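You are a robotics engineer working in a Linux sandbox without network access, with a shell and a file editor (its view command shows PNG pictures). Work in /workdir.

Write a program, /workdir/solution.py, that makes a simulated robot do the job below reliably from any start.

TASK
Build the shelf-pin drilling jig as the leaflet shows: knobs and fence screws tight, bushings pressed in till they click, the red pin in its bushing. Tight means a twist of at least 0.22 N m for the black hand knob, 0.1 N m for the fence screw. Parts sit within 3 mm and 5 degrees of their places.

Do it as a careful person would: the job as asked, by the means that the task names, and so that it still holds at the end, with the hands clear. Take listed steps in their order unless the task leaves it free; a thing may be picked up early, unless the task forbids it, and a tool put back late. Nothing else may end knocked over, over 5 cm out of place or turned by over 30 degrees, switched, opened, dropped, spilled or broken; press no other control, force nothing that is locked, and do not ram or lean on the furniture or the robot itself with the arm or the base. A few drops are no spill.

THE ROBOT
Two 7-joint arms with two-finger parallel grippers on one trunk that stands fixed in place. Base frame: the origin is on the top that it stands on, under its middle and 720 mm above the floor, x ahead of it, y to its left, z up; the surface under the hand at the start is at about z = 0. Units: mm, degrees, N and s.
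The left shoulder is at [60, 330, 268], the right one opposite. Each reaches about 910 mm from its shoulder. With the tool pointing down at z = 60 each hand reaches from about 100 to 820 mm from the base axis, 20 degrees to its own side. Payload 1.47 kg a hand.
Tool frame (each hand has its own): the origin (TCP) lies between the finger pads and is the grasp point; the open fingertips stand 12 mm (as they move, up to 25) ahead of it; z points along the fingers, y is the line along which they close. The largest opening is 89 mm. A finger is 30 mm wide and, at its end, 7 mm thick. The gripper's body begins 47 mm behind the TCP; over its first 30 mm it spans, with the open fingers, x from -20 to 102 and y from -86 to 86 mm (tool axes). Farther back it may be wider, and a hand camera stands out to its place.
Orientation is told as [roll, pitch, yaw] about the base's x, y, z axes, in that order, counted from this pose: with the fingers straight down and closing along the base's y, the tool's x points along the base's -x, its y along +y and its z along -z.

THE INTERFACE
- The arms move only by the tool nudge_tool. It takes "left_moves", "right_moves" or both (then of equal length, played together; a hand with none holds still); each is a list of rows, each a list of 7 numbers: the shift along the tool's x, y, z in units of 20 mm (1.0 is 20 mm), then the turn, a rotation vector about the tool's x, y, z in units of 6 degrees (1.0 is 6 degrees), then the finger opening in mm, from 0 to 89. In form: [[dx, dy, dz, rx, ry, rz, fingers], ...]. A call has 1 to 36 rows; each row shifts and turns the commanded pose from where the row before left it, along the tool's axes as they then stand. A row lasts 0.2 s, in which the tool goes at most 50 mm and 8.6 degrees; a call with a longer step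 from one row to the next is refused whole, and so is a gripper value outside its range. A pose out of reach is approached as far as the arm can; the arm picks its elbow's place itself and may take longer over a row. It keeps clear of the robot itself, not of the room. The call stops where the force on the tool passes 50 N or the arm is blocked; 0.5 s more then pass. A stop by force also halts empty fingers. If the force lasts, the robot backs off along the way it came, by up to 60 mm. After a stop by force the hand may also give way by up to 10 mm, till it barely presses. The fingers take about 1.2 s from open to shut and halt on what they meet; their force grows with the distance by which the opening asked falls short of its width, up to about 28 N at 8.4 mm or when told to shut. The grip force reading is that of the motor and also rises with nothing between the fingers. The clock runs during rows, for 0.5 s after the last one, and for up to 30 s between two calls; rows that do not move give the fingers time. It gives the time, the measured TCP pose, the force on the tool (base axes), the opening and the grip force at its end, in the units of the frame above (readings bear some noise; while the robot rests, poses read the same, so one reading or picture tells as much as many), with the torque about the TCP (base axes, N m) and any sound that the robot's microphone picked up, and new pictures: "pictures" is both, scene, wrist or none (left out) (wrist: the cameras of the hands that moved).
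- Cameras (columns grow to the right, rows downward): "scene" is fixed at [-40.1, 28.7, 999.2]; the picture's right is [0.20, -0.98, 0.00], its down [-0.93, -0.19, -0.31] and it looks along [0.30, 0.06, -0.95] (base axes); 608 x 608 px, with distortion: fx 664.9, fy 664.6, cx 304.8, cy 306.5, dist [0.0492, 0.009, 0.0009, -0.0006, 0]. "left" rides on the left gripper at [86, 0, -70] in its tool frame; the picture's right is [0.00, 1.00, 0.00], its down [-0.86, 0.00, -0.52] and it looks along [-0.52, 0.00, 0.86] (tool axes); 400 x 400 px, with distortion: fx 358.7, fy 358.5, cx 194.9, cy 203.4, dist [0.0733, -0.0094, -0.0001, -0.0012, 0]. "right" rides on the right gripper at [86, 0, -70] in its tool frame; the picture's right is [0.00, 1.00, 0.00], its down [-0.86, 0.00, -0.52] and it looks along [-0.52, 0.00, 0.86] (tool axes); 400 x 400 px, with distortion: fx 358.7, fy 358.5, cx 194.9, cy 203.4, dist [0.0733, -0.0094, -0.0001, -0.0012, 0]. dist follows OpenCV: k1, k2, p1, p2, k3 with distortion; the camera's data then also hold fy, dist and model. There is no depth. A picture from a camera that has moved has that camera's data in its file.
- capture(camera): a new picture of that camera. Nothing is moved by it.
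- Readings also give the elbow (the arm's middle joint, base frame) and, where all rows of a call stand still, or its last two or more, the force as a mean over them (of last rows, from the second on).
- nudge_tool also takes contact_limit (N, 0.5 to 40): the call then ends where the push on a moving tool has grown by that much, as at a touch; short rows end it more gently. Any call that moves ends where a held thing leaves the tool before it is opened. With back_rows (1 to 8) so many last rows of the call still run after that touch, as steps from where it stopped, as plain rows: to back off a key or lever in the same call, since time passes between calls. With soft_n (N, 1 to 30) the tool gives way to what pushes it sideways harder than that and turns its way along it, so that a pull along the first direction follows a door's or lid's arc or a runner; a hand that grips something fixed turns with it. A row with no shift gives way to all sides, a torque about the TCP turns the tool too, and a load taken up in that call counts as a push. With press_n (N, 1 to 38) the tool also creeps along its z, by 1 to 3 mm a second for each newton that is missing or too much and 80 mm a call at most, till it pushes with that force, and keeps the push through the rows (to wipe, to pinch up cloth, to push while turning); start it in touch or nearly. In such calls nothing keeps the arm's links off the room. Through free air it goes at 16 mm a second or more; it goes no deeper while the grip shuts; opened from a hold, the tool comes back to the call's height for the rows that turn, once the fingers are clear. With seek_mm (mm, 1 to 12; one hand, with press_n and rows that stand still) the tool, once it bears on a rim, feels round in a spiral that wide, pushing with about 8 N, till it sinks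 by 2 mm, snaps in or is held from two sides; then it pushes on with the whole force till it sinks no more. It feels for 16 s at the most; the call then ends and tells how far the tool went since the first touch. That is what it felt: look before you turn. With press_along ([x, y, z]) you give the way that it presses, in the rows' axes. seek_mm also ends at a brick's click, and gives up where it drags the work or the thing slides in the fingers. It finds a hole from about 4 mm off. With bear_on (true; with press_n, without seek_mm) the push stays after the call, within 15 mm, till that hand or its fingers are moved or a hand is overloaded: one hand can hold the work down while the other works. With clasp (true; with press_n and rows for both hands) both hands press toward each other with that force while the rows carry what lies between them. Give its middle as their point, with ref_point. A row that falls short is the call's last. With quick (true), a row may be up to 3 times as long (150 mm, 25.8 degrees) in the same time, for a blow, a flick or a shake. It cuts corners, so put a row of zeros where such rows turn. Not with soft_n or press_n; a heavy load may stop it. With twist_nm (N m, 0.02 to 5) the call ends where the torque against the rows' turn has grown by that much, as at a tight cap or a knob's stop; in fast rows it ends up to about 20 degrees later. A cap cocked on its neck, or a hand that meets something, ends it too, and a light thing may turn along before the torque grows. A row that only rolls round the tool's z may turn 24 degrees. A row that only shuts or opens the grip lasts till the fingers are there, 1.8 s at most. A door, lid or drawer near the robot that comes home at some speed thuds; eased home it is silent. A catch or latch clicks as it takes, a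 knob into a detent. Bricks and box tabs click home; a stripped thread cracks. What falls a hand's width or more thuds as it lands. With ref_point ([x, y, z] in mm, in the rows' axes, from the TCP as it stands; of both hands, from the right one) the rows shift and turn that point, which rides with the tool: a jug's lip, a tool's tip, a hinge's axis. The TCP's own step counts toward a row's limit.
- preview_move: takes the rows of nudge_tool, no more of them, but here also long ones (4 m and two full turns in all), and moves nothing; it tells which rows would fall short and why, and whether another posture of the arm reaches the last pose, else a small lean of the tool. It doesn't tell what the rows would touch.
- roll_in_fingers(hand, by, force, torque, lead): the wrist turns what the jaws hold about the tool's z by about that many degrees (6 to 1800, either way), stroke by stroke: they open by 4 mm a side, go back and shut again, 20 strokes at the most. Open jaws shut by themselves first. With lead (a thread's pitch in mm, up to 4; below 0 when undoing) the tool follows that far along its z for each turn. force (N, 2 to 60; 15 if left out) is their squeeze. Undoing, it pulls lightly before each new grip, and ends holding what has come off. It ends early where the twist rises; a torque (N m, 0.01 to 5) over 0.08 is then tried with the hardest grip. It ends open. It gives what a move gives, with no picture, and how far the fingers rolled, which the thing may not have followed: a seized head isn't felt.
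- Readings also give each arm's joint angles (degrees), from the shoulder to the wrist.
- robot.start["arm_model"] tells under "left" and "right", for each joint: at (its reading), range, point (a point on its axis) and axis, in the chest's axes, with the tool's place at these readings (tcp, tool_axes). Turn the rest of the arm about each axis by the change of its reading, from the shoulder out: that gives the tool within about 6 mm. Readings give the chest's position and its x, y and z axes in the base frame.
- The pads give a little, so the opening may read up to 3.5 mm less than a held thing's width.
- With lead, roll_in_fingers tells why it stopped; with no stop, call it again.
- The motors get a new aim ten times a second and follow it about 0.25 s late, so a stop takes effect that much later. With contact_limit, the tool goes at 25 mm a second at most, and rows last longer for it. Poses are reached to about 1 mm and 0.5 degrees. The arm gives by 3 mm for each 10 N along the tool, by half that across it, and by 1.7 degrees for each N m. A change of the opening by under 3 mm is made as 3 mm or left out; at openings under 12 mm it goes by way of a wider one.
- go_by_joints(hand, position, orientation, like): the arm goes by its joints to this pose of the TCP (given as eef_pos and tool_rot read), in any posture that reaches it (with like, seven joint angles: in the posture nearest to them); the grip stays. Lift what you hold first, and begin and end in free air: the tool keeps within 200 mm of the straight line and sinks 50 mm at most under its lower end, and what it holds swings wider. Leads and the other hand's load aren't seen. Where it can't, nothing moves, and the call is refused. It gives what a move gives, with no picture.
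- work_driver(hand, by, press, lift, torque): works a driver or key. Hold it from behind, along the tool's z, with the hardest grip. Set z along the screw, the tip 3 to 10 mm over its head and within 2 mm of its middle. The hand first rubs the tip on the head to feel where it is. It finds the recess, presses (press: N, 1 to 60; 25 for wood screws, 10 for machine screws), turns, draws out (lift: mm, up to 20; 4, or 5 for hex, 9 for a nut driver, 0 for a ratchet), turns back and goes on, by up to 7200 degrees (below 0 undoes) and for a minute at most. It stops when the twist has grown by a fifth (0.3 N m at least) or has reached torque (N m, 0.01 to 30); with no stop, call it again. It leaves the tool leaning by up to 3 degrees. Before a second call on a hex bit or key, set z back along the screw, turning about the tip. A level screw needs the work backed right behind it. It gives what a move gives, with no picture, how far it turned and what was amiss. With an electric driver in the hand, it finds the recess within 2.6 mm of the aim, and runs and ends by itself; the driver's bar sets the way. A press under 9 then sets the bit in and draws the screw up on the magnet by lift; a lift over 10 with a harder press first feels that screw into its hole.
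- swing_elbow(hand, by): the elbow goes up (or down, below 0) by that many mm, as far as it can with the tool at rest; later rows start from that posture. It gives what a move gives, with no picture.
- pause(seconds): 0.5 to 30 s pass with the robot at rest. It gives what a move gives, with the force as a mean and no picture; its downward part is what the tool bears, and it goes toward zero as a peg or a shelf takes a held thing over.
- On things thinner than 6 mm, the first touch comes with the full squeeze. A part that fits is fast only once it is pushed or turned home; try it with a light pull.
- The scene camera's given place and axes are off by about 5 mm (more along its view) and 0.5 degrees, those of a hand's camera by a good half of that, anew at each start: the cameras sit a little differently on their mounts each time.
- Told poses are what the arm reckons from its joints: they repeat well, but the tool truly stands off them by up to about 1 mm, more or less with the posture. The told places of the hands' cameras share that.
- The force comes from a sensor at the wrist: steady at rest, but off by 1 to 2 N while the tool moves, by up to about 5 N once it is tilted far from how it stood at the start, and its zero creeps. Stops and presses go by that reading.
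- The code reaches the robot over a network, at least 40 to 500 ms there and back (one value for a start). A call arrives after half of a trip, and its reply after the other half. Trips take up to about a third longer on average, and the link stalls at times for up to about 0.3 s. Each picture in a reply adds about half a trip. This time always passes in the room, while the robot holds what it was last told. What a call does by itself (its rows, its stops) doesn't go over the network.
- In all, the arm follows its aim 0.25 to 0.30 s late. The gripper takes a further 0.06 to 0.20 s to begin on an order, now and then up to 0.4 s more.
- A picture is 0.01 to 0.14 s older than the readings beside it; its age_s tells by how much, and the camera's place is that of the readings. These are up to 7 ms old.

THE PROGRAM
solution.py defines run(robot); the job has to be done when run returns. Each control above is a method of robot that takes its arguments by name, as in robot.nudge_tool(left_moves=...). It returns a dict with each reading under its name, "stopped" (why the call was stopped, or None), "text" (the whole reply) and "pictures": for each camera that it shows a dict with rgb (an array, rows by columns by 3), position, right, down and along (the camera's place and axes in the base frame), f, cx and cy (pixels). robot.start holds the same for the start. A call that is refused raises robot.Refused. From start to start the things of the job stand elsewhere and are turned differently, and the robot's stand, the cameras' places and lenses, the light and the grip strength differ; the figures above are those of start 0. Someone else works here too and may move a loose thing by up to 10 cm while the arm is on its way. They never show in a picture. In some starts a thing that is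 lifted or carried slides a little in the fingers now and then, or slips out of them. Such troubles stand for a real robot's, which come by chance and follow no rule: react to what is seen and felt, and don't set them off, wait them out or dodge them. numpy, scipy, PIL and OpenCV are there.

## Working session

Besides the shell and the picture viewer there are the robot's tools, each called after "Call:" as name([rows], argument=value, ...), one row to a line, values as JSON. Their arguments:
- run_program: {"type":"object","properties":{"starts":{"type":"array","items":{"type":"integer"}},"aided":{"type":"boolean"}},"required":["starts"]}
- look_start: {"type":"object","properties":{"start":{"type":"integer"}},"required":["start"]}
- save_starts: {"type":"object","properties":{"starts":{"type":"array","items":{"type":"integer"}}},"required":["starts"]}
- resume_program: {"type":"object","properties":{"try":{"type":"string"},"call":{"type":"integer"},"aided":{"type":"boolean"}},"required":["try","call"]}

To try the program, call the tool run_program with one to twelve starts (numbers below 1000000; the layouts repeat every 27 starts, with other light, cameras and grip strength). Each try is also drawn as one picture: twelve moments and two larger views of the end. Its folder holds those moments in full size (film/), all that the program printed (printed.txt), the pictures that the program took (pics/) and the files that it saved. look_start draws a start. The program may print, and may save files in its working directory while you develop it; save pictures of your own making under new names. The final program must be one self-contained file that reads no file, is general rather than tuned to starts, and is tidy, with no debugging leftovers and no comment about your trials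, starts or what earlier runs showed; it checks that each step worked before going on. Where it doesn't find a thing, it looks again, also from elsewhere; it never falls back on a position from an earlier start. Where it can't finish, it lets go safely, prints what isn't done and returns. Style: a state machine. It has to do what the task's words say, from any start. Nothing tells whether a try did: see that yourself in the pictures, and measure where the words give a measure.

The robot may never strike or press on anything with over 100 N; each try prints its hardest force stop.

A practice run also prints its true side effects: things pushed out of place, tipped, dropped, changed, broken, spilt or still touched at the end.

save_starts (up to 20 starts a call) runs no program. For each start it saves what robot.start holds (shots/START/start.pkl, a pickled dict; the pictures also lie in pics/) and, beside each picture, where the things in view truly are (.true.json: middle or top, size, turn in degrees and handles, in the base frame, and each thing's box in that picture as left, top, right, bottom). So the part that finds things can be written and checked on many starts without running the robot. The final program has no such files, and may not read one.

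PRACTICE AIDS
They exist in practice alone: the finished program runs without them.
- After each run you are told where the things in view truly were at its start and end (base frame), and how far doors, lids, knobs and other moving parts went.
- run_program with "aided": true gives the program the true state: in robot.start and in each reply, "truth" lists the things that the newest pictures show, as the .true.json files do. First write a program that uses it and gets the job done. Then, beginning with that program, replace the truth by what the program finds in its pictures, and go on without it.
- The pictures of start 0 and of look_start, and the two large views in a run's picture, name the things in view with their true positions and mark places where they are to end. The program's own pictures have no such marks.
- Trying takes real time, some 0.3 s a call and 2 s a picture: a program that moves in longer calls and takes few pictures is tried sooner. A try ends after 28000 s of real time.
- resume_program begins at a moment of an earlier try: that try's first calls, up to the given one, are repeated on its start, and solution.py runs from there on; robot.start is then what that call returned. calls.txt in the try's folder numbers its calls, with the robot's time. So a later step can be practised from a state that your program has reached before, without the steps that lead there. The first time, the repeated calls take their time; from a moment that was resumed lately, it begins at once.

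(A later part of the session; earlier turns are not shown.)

```bash
cd /workdir && sed -n 1,480p src/f_build.py
```

```text
# ---------------------------------------------------------------- the job

# Where a part belongs on the jig. rim: the height of its top as its foot meets the stud or the hole.
# mark: the outline of what receives it, with that outline's height.
Seat = namedtuple("Seat", "kind x y rim top mark")
SPACER_SEATS = [Seat(SPACER, BAR_X, y, STUD_TOP + 20, SPACER_TOP, None) for y in STUD_YS]
BAR_SEAT = Seat(BAR, BAR_X, 0, STUD_TOP + 18, BAR_TOP, None)
WASHER_SEATS = [Seat(WASHER, BAR_X, y, STUD_TOP + 2, WASHER_TOP, None) for y in STUD_YS]
KNOB_SEATS = [Seat(KNOB, BAR_X, y, STUD_TOP + 22.5, KNOB_TOP, None) for y in STUD_YS]
BUSHING_SEATS = [Seat(BUSHING, BAR_X, y, BAR_TOP + 25, BUSHING_TOP, (holes(6.2, [0]), BAR_TOP)) for y in BUSHING_YS]
PIN_SEAT = Seat(PIN, BAR_X, BUSHING_YS[-1], BUSHING_TOP + 47, PIN_TOP, (BUSHING.outlines, BUSHING_TOP))
FENCE_SEAT = Seat(FENCE, FENCE_X, 0, BASE_TOP + 20, FENCE_TOP, None)
SCREW_SEATS = [Seat(SCREW, FENCE_X, y, FENCE_TOP + 34, LOOSE_SCREW_TOP, (holes(3.3, [0]), FENCE_TOP)) for y in SCREW_YS]

# The places, round the one aimed at, at which a part is tried on its seat.
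PECKS = [np.zeros(2)] + [spot((0, 0, angle + 30 * ring), 1.2 * ring, 0) for ring in (1, 1.75) for angle in range(0, 360, 60)]
LOOKOUTS = [(330, 180), (380, 60), (280, 290), (450, 180)]
# Places and yaws from which a hand sees the rear of the bench and the foot of its own arm.
REAR_LOOKOUTS = {"left": [((150, 150), -180), ((267, 405), -160), ((60, 550), -90)],
                 "right": [((150, -150), -180), ((267, -405), -200), ((60, -550), -270)]}
# The bench's rear begins at this x; a hand gets there by a gate on either side of its own column.
REAR, GATE_YAW, GATES = 100, -180, {"left": [(70, 150), (220, 540)], "right": [(70, -150), (220, -540)]}
POLE = post((0, 0), 600, 55, 600)
COLUMNS = POLE + [
    block for x, y in SHOULDERS.values()
    for block in (*post((x, y), 150, 51, 150), *post((x, y), 600, 75, 450), box((x - 80, y, 0, 60), (35, 25, 60)))]
FLANGES = [block for place in SHOULDERS.values() for block in post(place, 12, 60, 12)]
WITHIN_REACH = (270, 0), (390, 680)
HANDOVER = np.array([290, 0, 330])
HALF_TURNS = np.arange(-720, 361, 180)
ATTEMPTS = 12


def plan_pushes(start, goal, tray, posts):
    """First pushes, best first, that lead a flat washer between the posts (x, y, radius) to the goal.

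    Gives the end of each push, and how far to the side of the washer the shut fingers go behind it.
    A push is better if the fingers can rest on the tray from its start.
    """
    def margin(points):
        return (PARTS_TRAY.size[:2] - abs((points - tray[:2]) @ turn(tray[2])[:2, :2])).min(-1)

    nodes = np.array([start, goal, *(spot(tray, x, y) for x in range(-36, 13, 6) for y in range(-63, 64, 7))])
    lengths = np.linalg.norm(nodes - nodes[:, None], axis=2, keepdims=True) + 1e-9
    ways = (nodes - nodes[:, None]) / lengths
    lefts = ways[..., ::-1] * (-1, 1)
    ahead, aside = (np.einsum("ijk,ipk->ijp", axis, posts[:, :2] - nodes[:, None]) for axis in (ways, lefts))
    washer = np.where(ahead > 0, np.hypot(np.maximum(ahead - lengths, 0), aside) - WASHER.size[0], np.inf)
    beyond = np.maximum(0, np.maximum(-35 - ahead, ahead - lengths + 8))
    sides, costs = (0, 4, -4, 8, -8), []
    for side in sides:
        room = (np.minimum(washer, np.hypot(beyond, np.maximum(0, abs(aside - side) - 15))) - posts[:, 2]).min(2)
        overlap = np.max([margin(nodes[:, None] - 16 * ways + (side + edge) * lefts) for edge in (-13, 13)], 0)
        costs.append(1 + lengths[..., 0] / 200 + 3 / room.clip(1e-3, 6) + 4 * ramp(overlap, 5, 1) + abs(side) / 100)
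    best = np.where((lengths[..., 0] > 1) & (margin(nodes) > 3 + lengths[..., 0] / 14), np.min(costs, 0), np.inf)
    rest = np.where(np.arange(len(nodes)) == 1, 0, np.inf)
    for _ in range(5):
        rest = np.minimum(rest, (best + rest).min(1))
    totals = best[0] + rest
    return [(nodes[k], sides[np.argmin(costs, 0)[0, k]]) for k in np.argsort(totals)[:30] if totals[k] < 30]


class Builder:
    """What is known about the bench, and the steps of the job."""

    def __init__(self, robot):
        self.robot, self.left, self.right = robot, Hand(robot, "left"), Hand(robot, "right")
        self.jig, self.bench, self.seated, self.things, self.leaflet = None, None, [], [], []
        self.doubted, self.first_views, self.troubles = [], [], []
        self.wanted, self.unchecked, self.stand = None, None, None

    # ------------------------------------------------------------ knowing where things are

    def pose_of(self, seat):
        return np.array([*spot(self.jig, seat.x, seat.y), self.jig[2], seat.top])

    @property
    def trays(self):
        return [thing for thing in self.things if thing.kind in (BUSHING_TRAY, PARTS_TRAY)]

    @property
    def tray(self):
        for thing in self.things:
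            if thing.kind is PARTS_TRAY:
                return thing
        raise Trouble("the parts tray is not in sight")

    @property
    def pegs(self):
        return [spot(thing.pose, *peg) for thing in self.things if thing.kind is PARTS_TRAY for peg in PEGS]

    def floor_at(self, place):
        """The height of the table, the base or the tray under this place."""
        low = np.array([[*place[:2], 1]])
        return max([0] + [thing.pose[3] for thing in (Thing(BASE, self.jig), *self.trays) if clearance(low, thing.blocks) < 0])

    def jig_blocks(self, jig):
        """The studs and the seated parts of a jig with this pose."""
        parts = [Thing(seat.kind, (*spot(jig, seat.x, seat.y), jig[2], seat.top)) for seat in self.seated]
        studs = [post(spot(jig, BAR_X, y), STUD_TOP, 4, STUD_TOP - BASE_TOP) for y in STUD_YS]
        return [block for blocks in studs + [part.blocks for part in parts] for block in blocks]

    def obstacles(self, but=(), margin=0):
        """The blocks of all that is known; but for the base and the trays, they are swollen by the margin."""
        if self.jig is None:
            return COLUMNS
        things = [thing for thing in self.things if thing not in but]
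        floors = Thing(BASE, self.jig).blocks + [thing.blocks[0] for thing in things if thing in self.trays]
        blocks = [part for thing in things if thing not in self.trays for part in thing.blocks]
        blocks += [box((*thing.pose[:2], self.bench[2], STAND_TOP), STAND_SIZE) for thing in things if thing.kind is DRIVER]
        blocks += [part for peg in self.pegs for part in post(peg, PEG_TOP, PEG_RADIUS, PEG_TOP)]
        return floors + swollen(blocks + COLUMNS + self.leaflet + self.jig_blocks(self.jig), margin)

    def fit_jig(self, view, jig, reach, blocks=()):
        """The pose of the jig, measured by its base and the parts on it, and the share of their edges that shows."""
        parts = [outline._replace(points=outline.points + (seat.x, seat.y, seat.top - BASE_TOP))
                 for seat in self.seated if seat.kind in (BAR, BUSHING, FENCE) for outline in seat.kind.outlines]
        blocks = [*self.jig_blocks(jig), *blocks]
        whole, share = fit([view], BASE_CLOSE_UP + parts, jig, reach, blocks, (1, 1, 1, 0))
        base, own_share = fit([view], BASE_CLOSE_UP, whole, 2, blocks, (1, 1, 1, 0))
        return base if own_share > 0.7 and apart(base, whole) < 2 else whole, share

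    def spot_jig(self, view, centre, half):
        """The pose of the jig, if this view shows it anywhere round this place."""
        if BAR_SEAT not in self.seated:
            return next((base.pose for base in find(BASE, [view], centre, half) if base.score > 0.4), None)
        guesses = find_board(BASE.size, "not table", [view], centre, half, BASE_TOP)[:3]
        fits = [self.fit_jig(view, (*spot(guess, x, y), *guess[2:]), 6)
                for guess, _ in guesses for x in (-6, 6) for y in range(-30, 31, 10)]
        return next((pose for pose, share in sorted(fits, key=lambda pair: -pair[1]) if share > 0.55), None)

    def look_from(self, hand, place, height, yaw=ALONG):
        self.travel(hand, (*place[:2], height), yaw)
        view = hand.look()
        view.blocks += self.leaflet
        return view

    def find_jig(self):
        """Finds the base, looking from one place after another."""
        self.use(self.left, WIDE)
        for lookout in LOOKOUTS:
            view = self.look_from(self.left, lookout, HIGH)
            jig = self.spot_jig(view, lookout, (170, 260))
            if jig is not None:
                self.jig, self.bench = jig, jig if self.bench is None else self.bench
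                self.things = self.things or find(BAR, [view], spot(jig, 130, 0), 130, least=0.3)[:1]
                return
        raise Trouble("the base is not in sight")

    def calibrate(self, hand):
        """Learns how the camera sits from views all round the base, and the fingertips' height by touch."""
        self.use(hand, WIDE)
        middle = spot(self.jig, 30, 0)
        low, high = hand.yaw_range(middle)
        yaws = [yaw for yaw in range(90, -451, -90) if low - 5 < yaw < high + 5]
        views = [self.look_from(hand, middle, 130, yaw) for yaw in yaws]
        views += [self.look_from(hand, middle - 50 * turn(yaw)[:2, 0], 250, yaw) for yaw in yaws[::-1] if yaw % 180 == 0]
        bars = [(BAR.outlines, thing.pose) for thing in self.things if thing.kind is BAR]
        correction, _ = fit_mount(views, [(BASE_CLOSE_UP, self.jig), *bars])
        for view in views:
            view.remount(correction)
        pose, share = fit(views, BASE_CLOSE_UP, self.jig, 10, free=(1, 1, 1, 0))
        if share < 0.7:
            raise Trouble("the views of the base do not agree")
        self.jig = pose
        hand.calibrate(views, correction)
        hand.opening = 24
        self.travel(hand, (*spot(self.jig, -23, 0), BASE_TOP + 33), ALONG)
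        hand.slide(BASE_TOP + 18, 0.7, 2.5)
        excess = hand.tcp[2] - fingertips(hand.width) - BASE_TOP
        if abs(excess) > 2.5:
            raise Trouble("the base is not felt")
        hand.shift_readings((0, 0, excess))
        hand.slide(LOW, 30)

    def survey(self):
        """Looks over the bench and notes all that is not yet on the jig; at every third attempt from other places."""
        attempt = len(self.troubles) + 1
        shift = spot((0, 0, 43 * attempt), 35 * (attempt % 3 == 0), 0)
        sights = []
        for hand, places in ((self.left, [(30, 340), (80, 420), (130, 340), (130, 130), (60, 130)]),
                             (self.right, [(60, -440), (10, -220), (110, -190)])):
            self.use(hand, WIDE)
            lookouts = [(spot(self.bench, *place) + shift, ALONG) for place in places] + REAR_LOOKOUTS[hand.side]
            sights.append([self.look_from(hand, place, HIGH, yaw) for place, yaw in lookouts])
        left, middle, right, everywhere = sights[0][:3], sights[0][3:5], sights[1][1:3], sum(sights, [])
        self.leaflet = self.leaflet or find_leaflet(left + middle, spot(self.bench, 250, 0), (100, 160))
        for view in everywhere:
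            view.blocks += COLUMNS + self.leaflet + self.jig_blocks(self.jig)
        self.things, missed = self.trays, []
        for kind, count, views, centre, half in (
                (BUSHING_TRAY, 1, left, (30, 280), 80), (PARTS_TRAY, 1, right, (30, -280), 80),
                (BAR, 1, middle, (60, 0), (210, 160)), (FENCE, 1, middle, (60, 0), (210, 160)),
                (SPACER, 2, left + middle, (90, 170), (240, 320)), (KNOB, 2, left + middle, (90, 170), (240, 320)),
                (BUSHING, 6, left + middle, (50, 170), (200, 320)), (PIN, 1, right, (30, -250), 170),
                (WASHER, 2, right, (30, -250), 170), (SCREW, 2, right, (30, -250), 170),
                (DRIVER, 1, right, (110, -260), 150)):
            count -= sum(known.kind is kind for known in (*self.things, *self.seated, self.unchecked) if known)
            if count > 0:
                found = self.sift(find(kind, views, spot(self.bench, *centre), half, self.pegs, 0.4))[:count]
                self.things += found
                if sum(not self.doubts(thing) for thing in found) < count or kind is self.wanted:
                    missed.append((kind, found, count))
        for kind, found, count in missed:
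            self.search_bench(kind, everywhere, found, count)
        self.first_views = self.first_views or everywhere

    def search_bench(self, kind, views, found, count):
        """Makes up the count of a kind, of which these are found in their usual places, from all over the bench.

        A fallen part is first looked for, further afield, in what has changed since the first survey.
        """
        region = spot(self.bench, 30, -65), (240, 470)
        self.things = [thing for thing in self.things if thing not in found]
        found = self.sift(found + find(kind, views, *region, self.pegs, 0.4))[:count]
        sure = [thing for thing in found if thing.share > 0.7 and not self.doubts(thing)]
        if kind.body and len(sure) < count:
            masks = self.obstacles(margin=4) + swollen([part for thing in sure for part in thing.blocks], 3)
            changes = [view.since(first) for view, first in zip(views, self.first_views) if apart(view.eye, first.eye) < 8]
            leads = self.sift(find_fallen(kind, changes, *WITHIN_REACH, self.floor_at, masks)) if changes else []
            if all(map(self.doubts, leads)):
                leads += find_fallen(kind, views, *region, self.floor_at, masks + swollen(FLANGES, 6))
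            found = self.sift(found + leads)
        self.things += found[:count]

    def sift(self, things):
        """The things, best first, without those that would reach into something or into a better one."""
        solids = [box(other.pose, other.kind.size) for other in (Thing(BASE, self.jig), *self.things) if not other.is_round]
        solids += self.jig_blocks(self.jig) + COLUMNS + swollen(self.leaflet, 20)
        pegs = [block for peg in self.pegs for block in post(peg, 40, PEG_RADIUS, 40)]
        kept = []
        for thing in sorted(things, key=self.merit, reverse=True):
            room = clearance(thing.point(1)[None], solids + pegs * (thing.kind.size != WASHER.size))
            rivals = kept + [other for other in self.things if other.is_round and self.merit(other) > self.merit(thing)]
            if room >= (0 if thing.is_round else 5) and all(apart(thing.middle, other.middle) > 16 for other in rivals):
                kept.append(thing)
        return kept

    def doubts(self, thing):
        """How often something like this thing has turned out not to be there."""
        alike = [other for other in self.doubted if (thing.tilt > 0) == (other.tilt > 0)]
        return sum(apart(thing.middle, other.middle) < (15 if thing.tilt else 6) for other in alike)

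    def merit(self, thing):
        return thing.share * thing.score - 0.25 * self.doubts(thing)

    def sight_jig(self, hand, seat, height=LOW):
        """Goes over the seat and measures the jig from there; gives the view."""
        self.use(hand)
        for _ in range(3):
            pose = self.pose_of(seat)
            view = self.look_from(hand, pose, height, pose[2] + ALONG)
            jig, share = self.fit_jig(view, self.jig, 5, self.load_in(hand, view).blocks if hand.load else [])
            if share < 0.6:
                jig = self.spot_jig(self.look_from(hand, spot(self.jig, 0, 60), HIGH), self.jig[:2], 130)
            self.jig = self.jig if jig is None else jig
            if share >= 0.6 and apart(self.pose_of(seat), pose) < 4:
                return view
        raise Trouble("the jig is not where it was")

    @staticmethod
    def load_in(hand, view):
        """The held thing, where it is thought to be in this view."""
        x, y, top = view.tcp + view.tool @ hand.load.offset
        return Thing(hand.load.kind, (x, y, bearing((0, 0), -view.tool[:2, 0]) + hand.load.skew, top))

    def is_seen_on(self, hand, seat, proud):
        """Looks, from two heights if need be, whether the part is on its seat or stands this proud of it."""
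        for height in (LOW, LOW + 40):
            view = self.sight_jig(hand, seat, height)
            expected = Thing(seat.kind, self.pose_of(seat) + (0, 0, 0, proud))
            seen = expected.measured([view], 2, self.jig_blocks(self.jig))
            if seen.share > 0.4 and apart(seen.pose, expected.pose) < 2:
                return True
        return False

    # ------------------------------------------------------------ moving about

    def other(self, hand):
        return self.right if hand is self.left else self.left

    def use(self, hand, opening=None):
        """Gets the other hand out of this one's way."""
        self.park(self.other(hand))
        if opening and not hand.load:
            hand.opening = opening

    def park(self, hand):
        if not hand.is_parked:
            self.travel(hand, PARKS[hand.side], ALONG)
            hand.unwind()

    def travel(self, hand, place, yaw):
        """Goes up, across and down; close to its own shoulder, the arm swings its elbow out before it goes down."""
        if self.leaflet and clearance(hand.shape(place, turn(yaw) @ DOWN), self.leaflet) < -10:
            raise Trouble(f"the {hand.side} hand has no room by the leaflet")
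        route = self.plan_route(hand, place, yaw)
        if route and place[2] < LOW + 50 and apart(place, SHOULDERS[hand.side]) < FOLDED + 30:
            hand.move(*route)
            hand.swing_out()
            route = []
        hand.move(*route, (place, yaw))

    def plan_route(self, hand, place, yaw):
        """The first route, up and across to over a place, that keeps clear of all tall things."""
        if apart(hand.aim, place) < 8 and abs(hand.yaw - yaw) < 6:
            return []
        tall = [part for part in self.obstacles() if part.origin[2] + part.high[2] > PIN_TOP + 5]
        routes = []
        for level in (LOW, HIGH):
            first, last = max(level, hand.aim[2]), max(level, place[2])
            up, over = (*hand.aim[:2], max(first, last)), (*place[:2], max(first, last))
            routes.append([(up, hand.yaw), (over, yaw)])
            routes.append([(up, hand.yaw), (over, np.clip(hand.yaw, *hand.yaw_range(place))), (over, yaw)])
            if self.jig is not None and self.other(hand).is_parked:
                pivot = spot(self.jig, 30, 0)
                turns = np.clip((hand.yaw, yaw), *hand.yaw_range(pivot))
                routes.append([((*hand.aim[:2], first), hand.yaw), ((*pivot, first), turns[0]),
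                               ((*pivot, last), turns[1]), ((*place[:2], last), yaw)])
        if min(hand.aim[0], place[0]) < REAR:
            routes += [[(up, hand.yaw), ((*gate, HIGH), GATE_YAW), (over, yaw)] for gate in GATES[hand.side]]
        routes = [route for route in routes if all(hand.reaches(at) for at, _ in route)] or routes

        def room(route):
            steps = hand.line(route, 30, 15)[len(hand.line(route[:1], 30, 15)) - 1:]
            return min(15, *(clearance(hand.shape(*step)[::3], tall) for step in steps))

        return routes[0] if room(routes[0]) >= 15 else max(routes, key=lambda route: round(room(route) / 3))

    # ------------------------------------------------------------ taking things

    def next_thing(self, kind):
        """The thing of this kind to take next. Washers on pegs come first, then the one nearest the tray's corner."""
        choice = [thing for thing in self.things if thing.kind.size == kind.size]
        if not choice:
            raise Trouble(f"no {kind.name} is in sight")
        if kind is WASHER:
            corner = self.corner(self.right)
            choice.sort(key=lambda washer: (washer.pose[3] != PEG_TOP, apart(washer.pose, corner)))
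        return choice[0]

    def hand_for(self, kind):
        """The hand that holds a thing, else the nearer one, unless only the other can take it with the tool upright."""
        for hand in (self.left, self.right):
            if hand.load:
                return hand
        reaches = {hand: apart(self.next_thing(kind).pose, SHOULDERS[hand.side]) for hand in (self.left, self.right)}
        swaps = sum(isinstance(trouble, OutOfReach) for trouble in self.troubles)
        swaps += 130 < min(reaches.values()) < FOLDED and max(reaches.values()) < STRETCHED
        return sorted(reaches, key=reaches.get)[int(swaps % 2)]

    def roomiest_yaw(self, hand, places, yaws, opening, but):
        """The yaw at which the hand has most room with its TCP at these places, and that room."""
        low, high = hand.yaw_range(places[0])
        tips = places[0][2] - fingertips(opening)
        blocks = [part for part in self.obstacles(but)
                  if part.origin[2] + part.high[2] > tips and clearance(np.array(places), [part]) < 200]

        def room(yaw):
            sweep = np.linspace(GATE_YAW, yaw, 8) if places[0][0] < REAR else []
            return min(9, *(clearance(hand.shape(place, turn(yaw) @ DOWN, opening), blocks) for place in places),
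                       *(clearance(hand.shape(places[0], turn(angle) @ DOWN, opening), POLE) for angle in sweep))

        rooms = {yaw: room(yaw) for yaw in [yaw for yaw in yaws if low < yaw < high] or yaws}
        yaw = max(rooms, key=lambda yaw: rooms[yaw] - abs(yaw - ALONG) / 150)
        return yaw, rooms[yaw]

    def grip_pose(self, hand, thing):
        """The place of the TCP and the yaw at which the thing is to be gripped."""
        x, y, heading, top = thing.pose
        place = np.array([x, y, top - thing.kind.bite + fingertips(2 * thing.kind.size[0])])
        if not thing.is_round:
            return place, heading + ALONG
        yaws = heading + HALF_TURNS if thing.kind is LEANING_WASHER or thing.tilt else range(-450, 91, 10)
        return place, self.roomiest_yaw(hand, [place], yaws, hand.opening, [thing])[0]

    def revise(self, thing, found):
        """Replaces what was known of a thing by what a close look has found."""
        self.things.remove(thing)
        if not found:
            self.doubted.append(thing)
            raise Trouble(f"the {thing.kind.name} is not where it was")
        self.things.insert(0, found[0])
        return found[0]

    def examine(self, hand, kind):
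        """Brings the hand over a thing of this kind and measures it from there."""
        thing = self.next_thing(kind)
        if thing.is_round and (thing.tilt or self.troubles and kind is not WASHER):
            thing = self.examine_fallen(hand, thing)
        if thing.tilt:
            return thing
        _, yaw = self.grip_pose(hand, thing)
        for _ in range(3):
            top = thing.pose[3]
            views = [self.look_from(hand, thing.pose, height, yaw) for height in (max(LOW, top + 110), top + 75)]
            if kind is WASHER:
                tray = self.tray.measured(views, 3)
                self.tray.pose = tray.pose if tray.share > 0.6 else self.tray.pose
            if kind is DRIVER or thing.is_round:
                found = find(kind, views, thing.pose[:2], 15, self.pegs, 0.42, [thing], [top] * (top not in kind.tops))
            else:
                found = [seen for seen in [thing.measured(views, 6)] if seen.share > 0.55]
            before, thing = thing, self.revise(thing, found)
            earlier, (_, yaw) = yaw, self.grip_pose(hand, thing)
            if apart(thing.pose, before.pose) < 10 and abs(yaw - earlier) < 25:
                break
        if kind is FENCE and fit(views, FENCE.outlines[1:], thing.pose, 2)[1] < 0.15:
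            thing = self.revise(thing, [fallen(FENCE, *thing.middle, thing.pose[2], 90)])
        return thing

    def fetch(self, hand, kind):
        """Finds a thing of this kind and takes it."""
        self.use(hand, 2 * kind.size[0] + (26 if kind is DRIVER else 11))
        if hand.is_swung or abs(hand.joints[2]) > 80:
            self.park(hand)
        if kind is WASHER:
            return self.fetch_washer(hand)
        if kind.body and apart(self.next_thing(kind).pose, SHOULDERS[hand.side]) < FOLDED:
            return self.reach_in(hand, self.next_thing(kind))
        thing = self.examine(hand, kind)
        if thing.tilt:
            return self.take_fallen(hand, thing)
        return self.take(hand, thing, *self.grip_pose(hand, thing))

    def get(self, seat):
        """Gives a hand that holds this seat's part upright."""
        self.wanted = seat.kind
        for _ in range(8):
            hand = self.hand_for(seat.kind)
            if not hand.load:
                if not seat.kind.body:
                    self.use(hand, 60)
                    self.sight_jig(hand, seat)
                self.fetch(hand, seat.kind)
            elif hand.load.tilt > 70:
                self.hand_over(hand)
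            elif hand.load.tilt or hand.load.failures > 1:
                self.set_down(hand)
            else:
                return hand
        raise Trouble(f"the {seat.kind.name} does not come upright")

    def take(self, hand, thing, place, yaw):
        """Grips a thing from above and lifts it clear."""
        kind = thing.kind
        if self.roomiest_yaw(hand, [place], [yaw], hand.opening, [thing, *self.trays])[1] < 2:
            hand.opening = 2 * kind.size[0] + 6
        self.pinch(hand, thing, place, yaw)
        if abs(hand.width - 2 * kind.size[0]) > 2.5:
            self.doubted.append(thing)
            raise Trouble(f"the fingers missed the {kind.name}")
        self.lift(hand, thing, AWRY * (kind is LEANING_WASHER or thing.tilt > 0))

    @staticmethod
    def pinch(hand, thing, place, yaw):
        slack = 9 if thing.tilt else 2.5
        hand.settle((*place[:2], thing.blocks[0].origin[2] + 10 + fingertips(hand.opening)), yaw)
        if hand.slide(place[2], 2, 3) and hand.slide(place[2], 1, 3) and hand.tcp[2] > place[2] + slack:
            raise Trouble(f"the fingers do not get round the {thing.kind.name}")
        hand.grip(0)

    def lift(self, hand, thing, tilt):
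        """Lifts the gripped thing, giving way sideways where it sticks."""
        kind, height = thing.kind, hand.aim[2]
        self.things.remove(thing)
        offset = hand.tool.T @ (thing.middle + (0, 0, kind.size[2] / 2) - hand.tcp) * (1, 0, 1)
        hand.load = Load(kind, float(hand.width), offset, thing.pose[2] - hand.yaw, hand.tcp, hand.yaw, tilt)
        for _ in range(6):
            if not hand.slide(height + (90 if kind is DRIVER else 25), 4, 12):
                return
            push = hand.reading("contact_force") * (1, 1, 0)
            hand.glide(hand.aim + push / max(np.linalg.norm(push), 1), 1)
        self.let_go(hand)
        raise Trouble(f"the {kind.name} does not come free")

    @staticmethod
    def let_go(hand, height=LOW):
```

```bash
cd /workdir && sed -n 481,970p src/f_build.py
```

```text
        load, hand.load = hand.load, None
        hand.grip(min(WIDE, load.width + (26 if load.kind is DRIVER else 9)))
        hand.stand_up()
        hand.slide(hand.aim[2] + 20, 8)
        hand.slide(max(height, hand.aim[2]), 30)

    def put_back(self, hand):
        """Puts the load down where it came from."""
        load = hand.load
        self.travel(hand, load.origin + (0, 0, 90), load.yaw)
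        hand.slide(load.origin[2] - 5, 2, 4)
        self.let_go(hand)

    # ------------------------------------------------------------ things that have fallen over

    def examine_fallen(self, hand, thing):
        """Measures a round part that may have fallen, from all sides on which the hand has room."""
        kind, place, (low, high) = thing.kind, thing.middle + (0, 0, 115), hand.yaw_range(thing.middle)
        yaws = [yaw for yaw in np.linspace(high - 5, low + 55, 4)
                if self.roomiest_yaw(hand, [place], [yaw], hand.opening, [thing])[1] > 8]
        views = [self.look_from(hand, place, place[2], yaw) for yaw in yaws] or [self.look_from(hand, place, HIGH)]
        tops, masks = {*kind.tops, self.floor_at(place) + kind.size[2]}, self.obstacles([thing], 1.5)
        found = find(kind, views, place[:2], 15, self.pegs, 0.4, tops=tops)
        if not found:
            found = [fit_fallen(kind, views, seen.middle, self.floor_at(seen.middle), 0.5, masks)
                     for seen in find_fallen(kind, views, place[:2], 30, self.floor_at, masks)[:1]]
        return self.revise(thing, found)

    def take_fallen(self, hand, thing):
        """Grips a fallen part so that it can be turned upright; where there is no room for that, grips it anyhow."""
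        body, heading = thing.kind.body, thing.pose[2]
        if not body:
            point, width, yaws = thing.middle + 60 * thing.axes[:, 1] + (0, 0, 4), 20, [heading + ALONG]
        elif thing.tilt > 135:
            point, width, yaws = thing.point(body.free + 6), 2 * body.cylinders[-1][0], range(-450, 91, 10)
        elif thing.tilt > 70:
            point, width, yaws = thing.point(body.free + 15), 2 * body.cylinders[-1][0], [hand.allowed_yaw(thing.middle, heading)]
        else:
            point, width, yaws = thing.point(6), 2 * thing.kind.size[0], [hand.allowed_yaw(thing.middle, heading + 180)]
        grips = [self.rate_grip(hand, thing, point, yaws, width + spare) for spare in (11, 6)]
        is_neat = max(grips)[0] > 1
        if not is_neat and body:
            for angle in range(0, 360, 30):
                yaw = hand.allowed_yaw(thing.middle, heading + angle)
                grips += [self.rate_grip(hand, thing, thing.middle + aside * turn(yaw)[:, 0], [yaw],
                                         self.girth(thing, yaw) + 6, 0.5 * (angle % 90 > 0)) for aside in range(-12, 13, 3)]
        _, hand.opening, yaw, place = max(grips)
        self.pinch(hand, thing, np.array(place), yaw)
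        if hand.width < 3.5:
            self.doubted.append(thing)
            raise Trouble(f"the fingers missed the {thing.kind.name}")
        self.lift(hand, thing, thing.tilt if is_neat and abs(hand.width - width) < 3 else AWRY)

    def reach_in(self, hand, thing):
        """Grips a part that lies close to the arm's own column, with the tool leaning away from that."""
        column = (*SHOULDERS[hand.side], bearing(SHOULDERS[hand.side], thing.middle))
        axes = turn(column[2] - 180) @ DOWN @ turn(-24, "y")
        place = np.array([*spot(column, max(apart(thing.middle, column) + 8, 93), 0), self.floor_at(thing.middle) + 29.5])
        hand.opening = 60
        self.travel(hand, (*spot(column, 205, 0), 190), column[2] - 180)
        hand.swing(place - 70 * axes[:, 2], axes)
        with suppress(OutOfReach):
            hand.glide(place, 3, 4)
        hand.grip(0)
        if hand.width < 3.5:
            self.doubted.append(thing)
            raise Trouble(f"the fingers missed the {thing.kind.name}")
        hand.glide(hand.aim + turn(column[2]) @ (25, 0, 8), 3)
        self.lift(hand, thing, AWRY)
        hand.stand_up()

    @staticmethod
    def girth(thing, yaw):
        """How wide the fingers must open for a fallen round part at this yaw."""
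        return 2 * abs((np.vstack(thing.solids()) - thing.middle) @ turn(yaw)[:, 1]).max()

    def rate_grip(self, hand, thing, point, yaws, opening, handicap=0):
        """The merit, the opening, the best yaw and the place of a grip that reaches a little below this point."""
        floor, tips = self.floor_at(thing.middle), fingertips(opening)
        place = np.array([*point[:2], max(point[2] - 6, floor + 3.5) + tips])
        yaw, room = self.roomiest_yaw(hand, [place], yaws, opening, [thing])
        merit = min(room, 3.4) - apart(point, thing.middle) / 200 - handicap
        return merit, opening, yaw, (*place[:2], max(point[2] - 6, floor - 0.5) + tips)

    def present(self, hand, middle, yaw, axes):
        """Brings the middle of the load to a place, with the tool swung from this yaw to these axes."""
        place = middle - axes @ (hand.load.offset + (0, 0, hand.load.kind.size[2] / 2))
        self.use(hand)
        self.travel(hand, place + (0, 0, 30), yaw)
        hand.swing(hand.aim, axes)
        hand.swing(place, axes)

    def set_down(self, hand):
        """Puts a part down in front of the base, swung towards upright if its tilt is known, to be taken anew."""
        load, sign = hand.load, 1 if hand is self.left else -1
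        if not load.kind.body:
            self.put_back(hand)
            return self.survey()
        if load.kind.size == WASHER.size:
            return self.lay_flat(hand, spot(self.corner(self.right), 18, 0))
        place = np.array([np.clip(self.jig[0] - 105, 110, 140), 95 * sign, 45])
        lean = min(load.tilt, 40) * (load.tilt > AWRY)
        yaw = 90 * sign - 180 if lean else hand.allowed_yaw(place, ALONG - load.skew)
        self.present(hand, place, yaw, turn(yaw) @ DOWN @ turn(lean, "y"))
        hand.slide(hand.aim[2] - 47, 1.5, 2.5)
        self.let_go(hand)
        self.things.insert(0, fallen(load.kind, *place[:2], load.kind.size[2] / 2, 0, AWRY))

    def hand_over(self, giver):
        """One hand holds a fallen part out sideways, and the other takes it by its top."""
        taker, sign, yaw = (self.right, -1, 0) if giver is self.left else (self.left, 1, -360)
        load, kind, lean = giver.load, giver.load.kind, min(giver.load.tilt, 90)
        width, height = 2 * kind.size[0], kind.size[2]
        ahead = fingertips(width) - (min(kind.bite, kind.body.free - 2) if kind.body else kind.bite)
        held = -180 - 90 * sign if kind.body else -180
        self.present(giver, HANDOVER, held, turn(sign * lean, "x") @ turn(held) @ DOWN)
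        axes = turn(sign * (lean - load.tilt), "x") @ DOWN
        top = giver.tcp + giver.tool @ (load.offset + (0, 0, height / 2)) - axes[:, 2] * height / 2
        taker.opening = width + 11
        self.travel(taker, top - (ahead + 60) * axes[:, 2], yaw)
        taker.swing(taker.aim, axes)
        taker.swing(top - (ahead + 18) * axes[:, 2], axes)
        taker.glide(top - ahead * axes[:, 2], 1.5, 4)
        taker.grip(0)
        if abs(taker.width - width) > 2.5:
            taker.grip(width + 11)
            taker.swing(taker.aim - 60 * axes[:, 2], axes)
            giver.load = load._replace(tilt=AWRY)
            raise Trouble(f"the {kind.name} does not go from hand to hand")
        offset = np.array([0, 0, (top - taker.tcp) @ axes[:, 2]])
        origin = load.origin + turn(load.yaw) @ DOWN @ load.offset
        taker.load = Load(kind, width, offset, load.skew, np.array([*origin[:2], height + offset[2]]),
                          taker.allowed_yaw(origin, load.yaw + 180))
        self.let_go(giver)
        self.park(giver)
        taker.stand_up()
        if not kind.body:
            self.put_back(taker)
            self.things.insert(0, Thing(kind, (*origin[:2], load.yaw + load.skew, height)))

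    # ------------------------------------------------------------ washers that are off their pegs

    def fetch_washer(self, hand):
        """A flat washer is too thin to pinch: it is pushed out over a corner of the tray and taken there."""
        for _ in range(12):
            hand.opening = 34
            washer = self.examine(hand, WASHER)
            if washer.pose[3] == PEG_TOP or washer.kind is LEANING_WASHER or washer.tilt:
                return self.take(hand, washer, *self.grip_pose(hand, washer))
            corner = self.corner(hand)
            inward, aside = turn(corner[2])[:2, :2].T @ (washer.pose[:2] - corner[:2])
            if inward < 7.5 and abs(aside) < 4:
                return self.take(hand, washer, *self.corner_grip(hand, corner)[:2])
            self.push(hand, washer, spot(corner, 6, 0))
        raise Trouble("the washer does not get to the tray's corner")

    def corner(self, hand):
        """The roomier of the tray's corners by the pegs, with the heading that points into the tray."""
        pose, (width, length, _) = self.tray.pose, PARTS_TRAY.size
        corners = [(*spot(pose, -width, -sign * length), pose[2] + 45 * sign) for sign in (1, -1)]
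        return max(corners, key=lambda corner: self.corner_grip(hand, corner)[2])

    def corner_grip(self, hand, corner):
        place = np.array([*spot(corner, -4.2, 0), PARTS_TRAY.size[2] - 3.3 + fingertips(24)])
        washers = [thing for thing in self.things if thing.kind.size == WASHER.size]
        return place, *self.roomiest_yaw(hand, [place], corner[2] + HALF_TURNS, 34, [self.tray, *washers])

    def lay_flat(self, hand, place):
        """Puts down on the tray a washer that is held aslant."""
        top = PARTS_TRAY.size[2] + WASHER.size[2]
        self.travel(hand, (*place, top + 40), ALONG)
        hand.slide(top + 2 - hand.load.offset[2], 1, 1.5)
        self.let_go(hand, 0)
        self.things.insert(0, Thing(WASHER, (*place, 0, top)))

    def push(self, hand, washer, goal):
        """Pushes a flat washer one straight stretch towards the goal, with the side of the shut fingers."""
        others = [(*thing.pose[:2], thing.kind.size[0]) for thing in self.things if thing.is_round and thing is not washer]
        posts = np.array([(*peg, PEG_RADIUS) for peg in self.pegs] + others)
        height = PARTS_TRAY.size[2] + fingertips(0)
        if washer.pose[3] != PARTS_TRAY.size[2] + WASHER.size[2]:
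            raise Trouble("the washer lies where it cannot be picked up")
        for end, side in plan_pushes(washer.pose[:2], goal, self.tray.pose, posts):
            heading = bearing(washer.pose, end)
            first, last = (np.array([*spot((*place[:2], heading), -behind, side), height])
                           for place, behind in ((washer.pose, 23), (end, 19)))
            yaw, room = self.roomiest_yaw(hand, [first, last], heading + ALONG + HALF_TURNS, 0, [washer])
            if room > 1:
                break
        else:
            raise Trouble("there is no room to push the washer")
        hand.opening = 0
        self.travel(hand, first + (0, 0, 50), yaw)
        hand.settle(first + (0, 0, 15), yaw)
        hand.slide(height - 3, 1, 2)
        if hand.tcp[2] > height + 0.7:
            raise Trouble("the fingers do not get behind the washer")
        if hand.tcp[2] > height - 1.8:
            hand.glide(hand.aim + (*(last - hand.tcp)[:2], 0), 3, 22, press_n=3)
        else:
            hand.settle(first, yaw)
            hand.glide(hand.aim + 12 * turn(heading)[:, 0], 2, 8)
        washer.pose[:2] = spot((*hand.tcp[:2], heading), 19, -side)
        hand.glide(np.array([*spot((*hand.aim[:2], heading), -2, 0), height + 6]), 3)
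        hand.slide(height + 50, 20)

    # ------------------------------------------------------------ putting things in place

    @staticmethod
    def sight_load(hand, view, expected):
        """Notes how the load has shifted; one view cannot tell along from down, so down is taken till its height is felt."""
        load, is_felt = hand.load, hand.load.failures > 0
        pose, share = fit_held(view, load.kind.outlines, expected.pose, (1, is_felt, not expected.is_round, not is_felt))
        if share > 0.65:
            x, y, z = view.tool.T @ (pose - expected.pose)[[0, 1, 3]]
            hand.load = load._replace(offset=load.offset + (x * (abs(x) > 1.8), y, z * (z > 1.8)),
                                      skew=load.skew + pose[2] - expected.pose[2])

    def carry_to(self, hand, seat):
        """Brings the held part over its seat; gives the pose at which it is to go down."""
        view = self.sight_jig(hand, seat)
        expected = self.load_in(hand, view)
        self.sight_load(hand, view, expected)
        pose = self.pose_of(seat)
        if seat.mark:
            outlines, height = seat.mark
            mark, share = fit([view], outlines, (*pose[:3], height), 2, expected.blocks)
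            if share > 0.5 and apart(mark, pose) < 1.5:
                pose[:2] = mark[:2]
        return pose

    @staticmethod
    def insert(hand, pose, rim):
        """Feels the held thing past the rim, trying round about, and lowers it till it rests."""
        load = hand.load
        yaw = hand.yaw if Thing(load.kind, pose).is_round else pose[2] - load.skew
        offset = turn(yaw) @ DOWN @ load.offset
        is_plug = load.kind in (BUSHING, PIN, FENCE, SCREW)
        height = rim + 10
        for peck in PECKS[:2] if is_plug else PECKS:
            hand.settle(np.array([*(pose[:2] + peck), height]) - offset, yaw)
            rests = hand.slide(max(rim - 6, pose[3] - 4) - offset[2], 0.8, 2.5)
            if rests and is_plug and hand.tcp[2] + offset[2] > pose[3] + 1:
                hand.seek()
            if not rests or pose[3] + 1.8 < hand.tcp[2] + offset[2] < rim - 2.2:
                rests = hand.slide(pose[3] - 5 - offset[2], 3, 5)
            top = hand.tcp[2] + offset[2]
            if not rests:
                raise Trouble(f"the seat of the {load.kind.name} is not felt")
            if top < max(rim - 5, pose[3] + 1.8):
                return top
            height = max(top, rim) + 3
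            hand.slide(height - offset[2], 3)
        hand.load = load._replace(offset=load.offset + (0, 0, np.clip(top - rim, -4, 8)), failures=load.failures + 1)
        raise Trouble(f"the {load.kind.name} does not go in")

    def set_on(self, seat):
        """Sets a part on its seat, unless that is done and only the check is due; gives the hand that is there."""
        if seat is self.unchecked:
            return self.left
        hand = self.get(seat)
        pose = self.carry_to(hand, seat)
        self.insert(hand, pose + (0, 0, 0, 7.5 * (seat.kind is KNOB)), seat.rim)
        if seat.kind is KNOB:
            hand.slide(hand.aim[2] - 2.3, 1)
            hand.roll(240, 15, twist_nm=0.2)
        self.unchecked = seat
        self.let_go(hand, 0 if seat.kind in (BUSHING, SCREW) else LOW)
        return hand

    def confirm(self, seat, is_there):
        self.unchecked = None
        if not is_there:
            raise Trouble(f"the {seat.kind.name} is not on its seat")
        self.seated.append(seat)

    def fit_part(self, seat):
        """Sets a part on its seat and sees that it is there. A knob is only started on its thread."""
        self.confirm(seat, self.is_seen_on(self.set_on(seat), seat, 6.5 * (seat.kind is KNOB)))

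    def set_screw(self, seat):
        """Drops a screw into its hole and feels that it stands there."""
        self.confirm(seat, abs(self.press(self.set_on(seat), seat, 0)[0] - seat.top) < 2.5)

    def press(self, hand, seat, force):
        """Touches a part with the shut fingers, and presses on it; gives its height and whether it clicked."""
        self.use(hand)
        hand.opening = 0
        place = self.pose_of(seat)
        self.travel(hand, (*place[:2], seat.top + 14 + fingertips(0)), place[2] + ALONG)
        hand.grip(0)
        if hand.slide(seat.top - 5 + fingertips(0), 1, 3) and force:
            hand.slide(hand.aim[2] - 18, 1, force)
        felt = hand.tcp[2] - fingertips(0), hand.heard_click
        hand.slide(LOW, 30)
        return felt

    def fit_bushing(self, seat):
        """Drops a bushing into its hole and presses it home till it clicks."""
        height, clicked = self.press(self.set_on(seat), seat, 36)
        if height > seat.top + 0.6 and not clicked:
            raise Trouble("the bushing did not click")
        self.confirm(seat, height > seat.top - 3)

    def tighten_knob(self, seat):
        """Runs a knob down and tightens it, while the other hand holds the jig by the guide bar."""
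        hand, helper = (self.left, self.right) if seat.y > 0 else (self.right, self.left)
        self.use(helper, 54)
        hold = BAR_SEAT._replace(y=-np.sign(seat.y) * 80)
        self.sight_jig(helper, hold)
        x, y, heading, _ = self.pose_of(hold)
        yaw = heading + (ALONG if helper is self.left else ALONG - 180)
        self.travel(helper, (x, y, BAR_TOP + 35), yaw)
        helper.settle(np.array([x, y, BAR_TOP + 32]), yaw)
        if helper.slide(BAR_TOP - 14 + fingertips(36), 3, 5):
            raise Trouble("the fingers do not get round the guide bar")
        helper.grip(0)
        hand.opening = 45
        place = self.pose_of(seat)
        first = hand.yaw_range(place)[1] - 15
        view = self.look_from(hand, place, LOW, first)
        knob = Thing(KNOB, place + (0, 0, 0, 7))
        jig, share = self.fit_jig(view, self.jig, 4, knob.blocks)
        if share > 0.5:
            place = spot(jig, seat.x, seat.y)
        hand.settle(np.array([*place[:2], KNOB_TOP + 40]), first)
        if hand.slide(KNOB_TOP + 15, 3, 5):
            raise Trouble("the fingers do not get round the knob")
        twist = self.screw_down(hand)
        hand.slide(LOW, 20)
        helper.grip(54)
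        helper.slide(LOW, 20)
        self.park(helper)
        if twist < 0.27:
            raise Trouble("the knob is not tight")
        if abs(self.press(hand, seat, 0)[0] - KNOB_TOP) > 1.5:
            raise Trouble("the knob is not down")

    @staticmethod
    def screw_down(hand):
        """Turns the knob stroke by stroke till it is tight; gives the greatest twist."""
        first, height, snug, greatest = hand.yaw, hand.aim[2], False, 0
        for _ in range(18):
            slack = hand.twist
            hand.grip(0)
            if abs(hand.width - 2 * KNOB.size[0]) > 2.5:
                raise Trouble("the fingers missed the knob")
            if snug:
                while greatest < KNOB_TWIST and first - hand.yaw < 2 * LOBE:
                    hand.roll(5, 5)
                    greatest = max(greatest, hand.twist - slack)
            else:
                hand.slide(height - 1, 1)
                hand.roll(5 * LOBE, twist_nm=0.1)
            snug = snug or bool(hand.reply["stopped"])
            hand.grip(45)
            if greatest > 0.27:
                break
            hand.slide(height, 2)
            hand.roll(-LOBE * np.floor((first + 10 - hand.yaw) / LOBE))
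            first = hand.yaw
        return greatest

    # ------------------------------------------------------------ the driver

    def take_driver(self):
        if not self.right.load:
            self.fetch(self.right, DRIVER)
            self.stand = self.stand or self.right.load

    def sight_bit(self, view):
        """Takes the held driver to be where its bit is, which is in line with both ends of its panel."""
        hand, length = self.right, DRIVER.size[2]
        pose = np.array([*view.tcp[:2], *self.load_in(hand, view).pose[2:]])
        slid, share = fit_held(view, DRIVER.outlines[:1], pose, (1, 0, 1, 1))
        if share > 0.6 and slid[3] < pose[3] - 2:
            pose[3] = slid[3]
        (upper, one), (lower, other) = (fit([view], [end], pose, 4, free=(1, 1, 1, 0)) for end in DRIVER.outlines)
        if min(one, other) > 0.6:
            tip = lower + (lower - upper) * (length - PANEL_FOOT) / (PANEL_FOOT - PANEL_TOP)
            offset = view.tool.T @ ((*tip[:2], pose[3] - length) - view.tcp) - (0, 0, length)
            hand.load = hand.load._replace(offset=offset)

    def drive_screw(self, seat):
        """Sets the bit on a screw and runs the driver till its clutch clicks."""
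        hand = self.right
        self.take_driver()
        for peck in PECKS[:7]:
            self.sight_bit(self.sight_jig(hand, seat, HIGH - 20))
            pose = self.pose_of(seat)
            yaw = pose[2] + ALONG
            tip = turn(yaw) @ DOWN @ (hand.load.offset + (0, 0, DRIVER.size[2]))
            hand.settle(np.array([*(pose[:2] + 2 * peck), LOOSE_SCREW_TOP + 12]) - tip, yaw)
            hand.slide(FENCE_TOP - 3 - tip[2], 1, 3)
            touch = hand.tcp[2]
            hand.slide(hand.aim[2] + 7, 3)
            hand.note(self.robot.work_driver(hand=hand.side, by=3600, press=12, lift=4, torque=0.3), astray=True)
            done = hand.heard_click and hand.tcp[2] < max(SCREW_TOP - 1 - tip[2], touch - 4.5)
            hand.slide(hand.aim[2] + 20, 4)
            if done:
                return
        raise Trouble("the screw is not tight")

    def stow_driver(self):
        """Puts the driver's bit back into the hole in the middle of its stand."""
        hand, taken = self.right, self.stand
        self.take_driver()
        view = self.look_from(hand, taken.origin, HIGH - 20, taken.yaw)
        self.sight_bit(view)
        guesses = [(*taken.origin[:2], self.bench[2] + skew, STAND_TOP) for skew in range(-45, 46, 15)]
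        stand, share = max((fit([view], STAND_OUTLINES, guess, reach, self.load_in(hand, view).blocks, (1, 1, 1, 0))
                            for guess in guesses for reach in (6, 12)), key=itemgetter(1))
        if share < 0.5:
            raise Trouble("the driver's stand is not where it was")
        pose = np.array([*stand[:2], taken.yaw + taken.skew, DRIVER_TOP])
        if self.insert(hand, pose, STAND_TOP + DRIVER.size[2]) > DRIVER_TOP + 25:
            raise Trouble("the driver does not go into its stand")
        self.let_go(hand, HIGH)
        self.things.append(Thing(DRIVER, pose))

    # ------------------------------------------------------------ the state machine

    def clear_hands(self):
        for hand in (self.right, self.left):
            self.park(hand)

    def free_hands(self):
        """Lifts the hands off the work, the higher one first; one that has a load keeps it."""
        for hand in sorted((self.left, self.right), key=lambda hand: -hand.aim[2]):
            if not hand.load and hand.aim[2] < LOW - 5:
                hand.grip(min(WIDE, hand.width + 10))
            hand.stand_up()
            if hand.aim[2] < LOW - 5:
                hand.slide(LOW, 10)
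            if not (hand.load and hand.load.kind is DRIVER):
                self.park(hand)

    def recover(self):
        """Frees the hands and, unless one of them has a load, looks round anew."""
        self.free_hands()
        if not (self.left.load or self.right.load):
            self.find_jig()
            if self.first_views:
                self.survey()

    def give_up(self):
        """Puts down what is held where it came from, and clears the hands."""
        self.free_hands()
        for hand in (self.left, self.right):
            if hand.load:
                self.put_back(hand)
        self.clear_hands()

    def states(self):
        """The states of the job in the leaflet's order, each with its action."""
        left, right = self.left, self.right
        states = {"clear the hands": self.clear_hands, "find the jig": self.find_jig,
                  "calibrate the left hand": partial(self.calibrate, left),
                  "calibrate the right hand": partial(self.calibrate, right), "survey the bench": self.survey}
        for name, action, seats in (
                ("fit spacer", self.fit_part, SPACER_SEATS), ("fit guide bar", self.fit_part, [BAR_SEAT]),
                ("fit washer", self.fit_part, WASHER_SEATS), ("start knob", self.fit_part, KNOB_SEATS),
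                ("tighten knob", self.tighten_knob, KNOB_SEATS[::-1]),
                ("press in bushing", self.fit_bushing, BUSHING_SEATS), ("fit pin", self.fit_part, [PIN_SEAT]),
                ("fit fence", self.fit_part, [FENCE_SEAT]), ("set screw", self.set_screw, SCREW_SEATS)):
            states.update({f"{name} {number}": partial(action, seat) for number, seat in enumerate(seats, 1)})
        states["take the driver"] = self.take_driver
        states.update({f"drive screw {n}": partial(self.drive_screw, seat) for n, seat in enumerate(SCREW_SEATS, 1)})
        return {**states, "put the driver back": self.stow_driver, "withdraw": self.clear_hands}


def run(robot):
    """Goes from state to state; a state that fails leads to "recover" and back, or to "give up"."""
    builder = Builder(robot)
    actions = builder.states()
    pending = list(actions)
    actions.update({"recover": builder.recover, "give up": builder.give_up})
    state = pending[0]
    while state != "end":
        try:
            actions[state]()
        except (Trouble, robot.Refused) as trouble:
            print(f"{state}: {trouble}")
            builder.troubles.append(trouble)
            state = "end" if state == "give up" else "recover" if len(builder.troubles) < ATTEMPTS else "give up"
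            continue
        if state == pending[0]:
            pending, builder.troubles = pending[1:], []
        state = "end" if state == "give up" or not pending else pending[0]
    print(f'Not done: "{pending[0]}" and all that follows it.' if pending else "The jig is built.")
```

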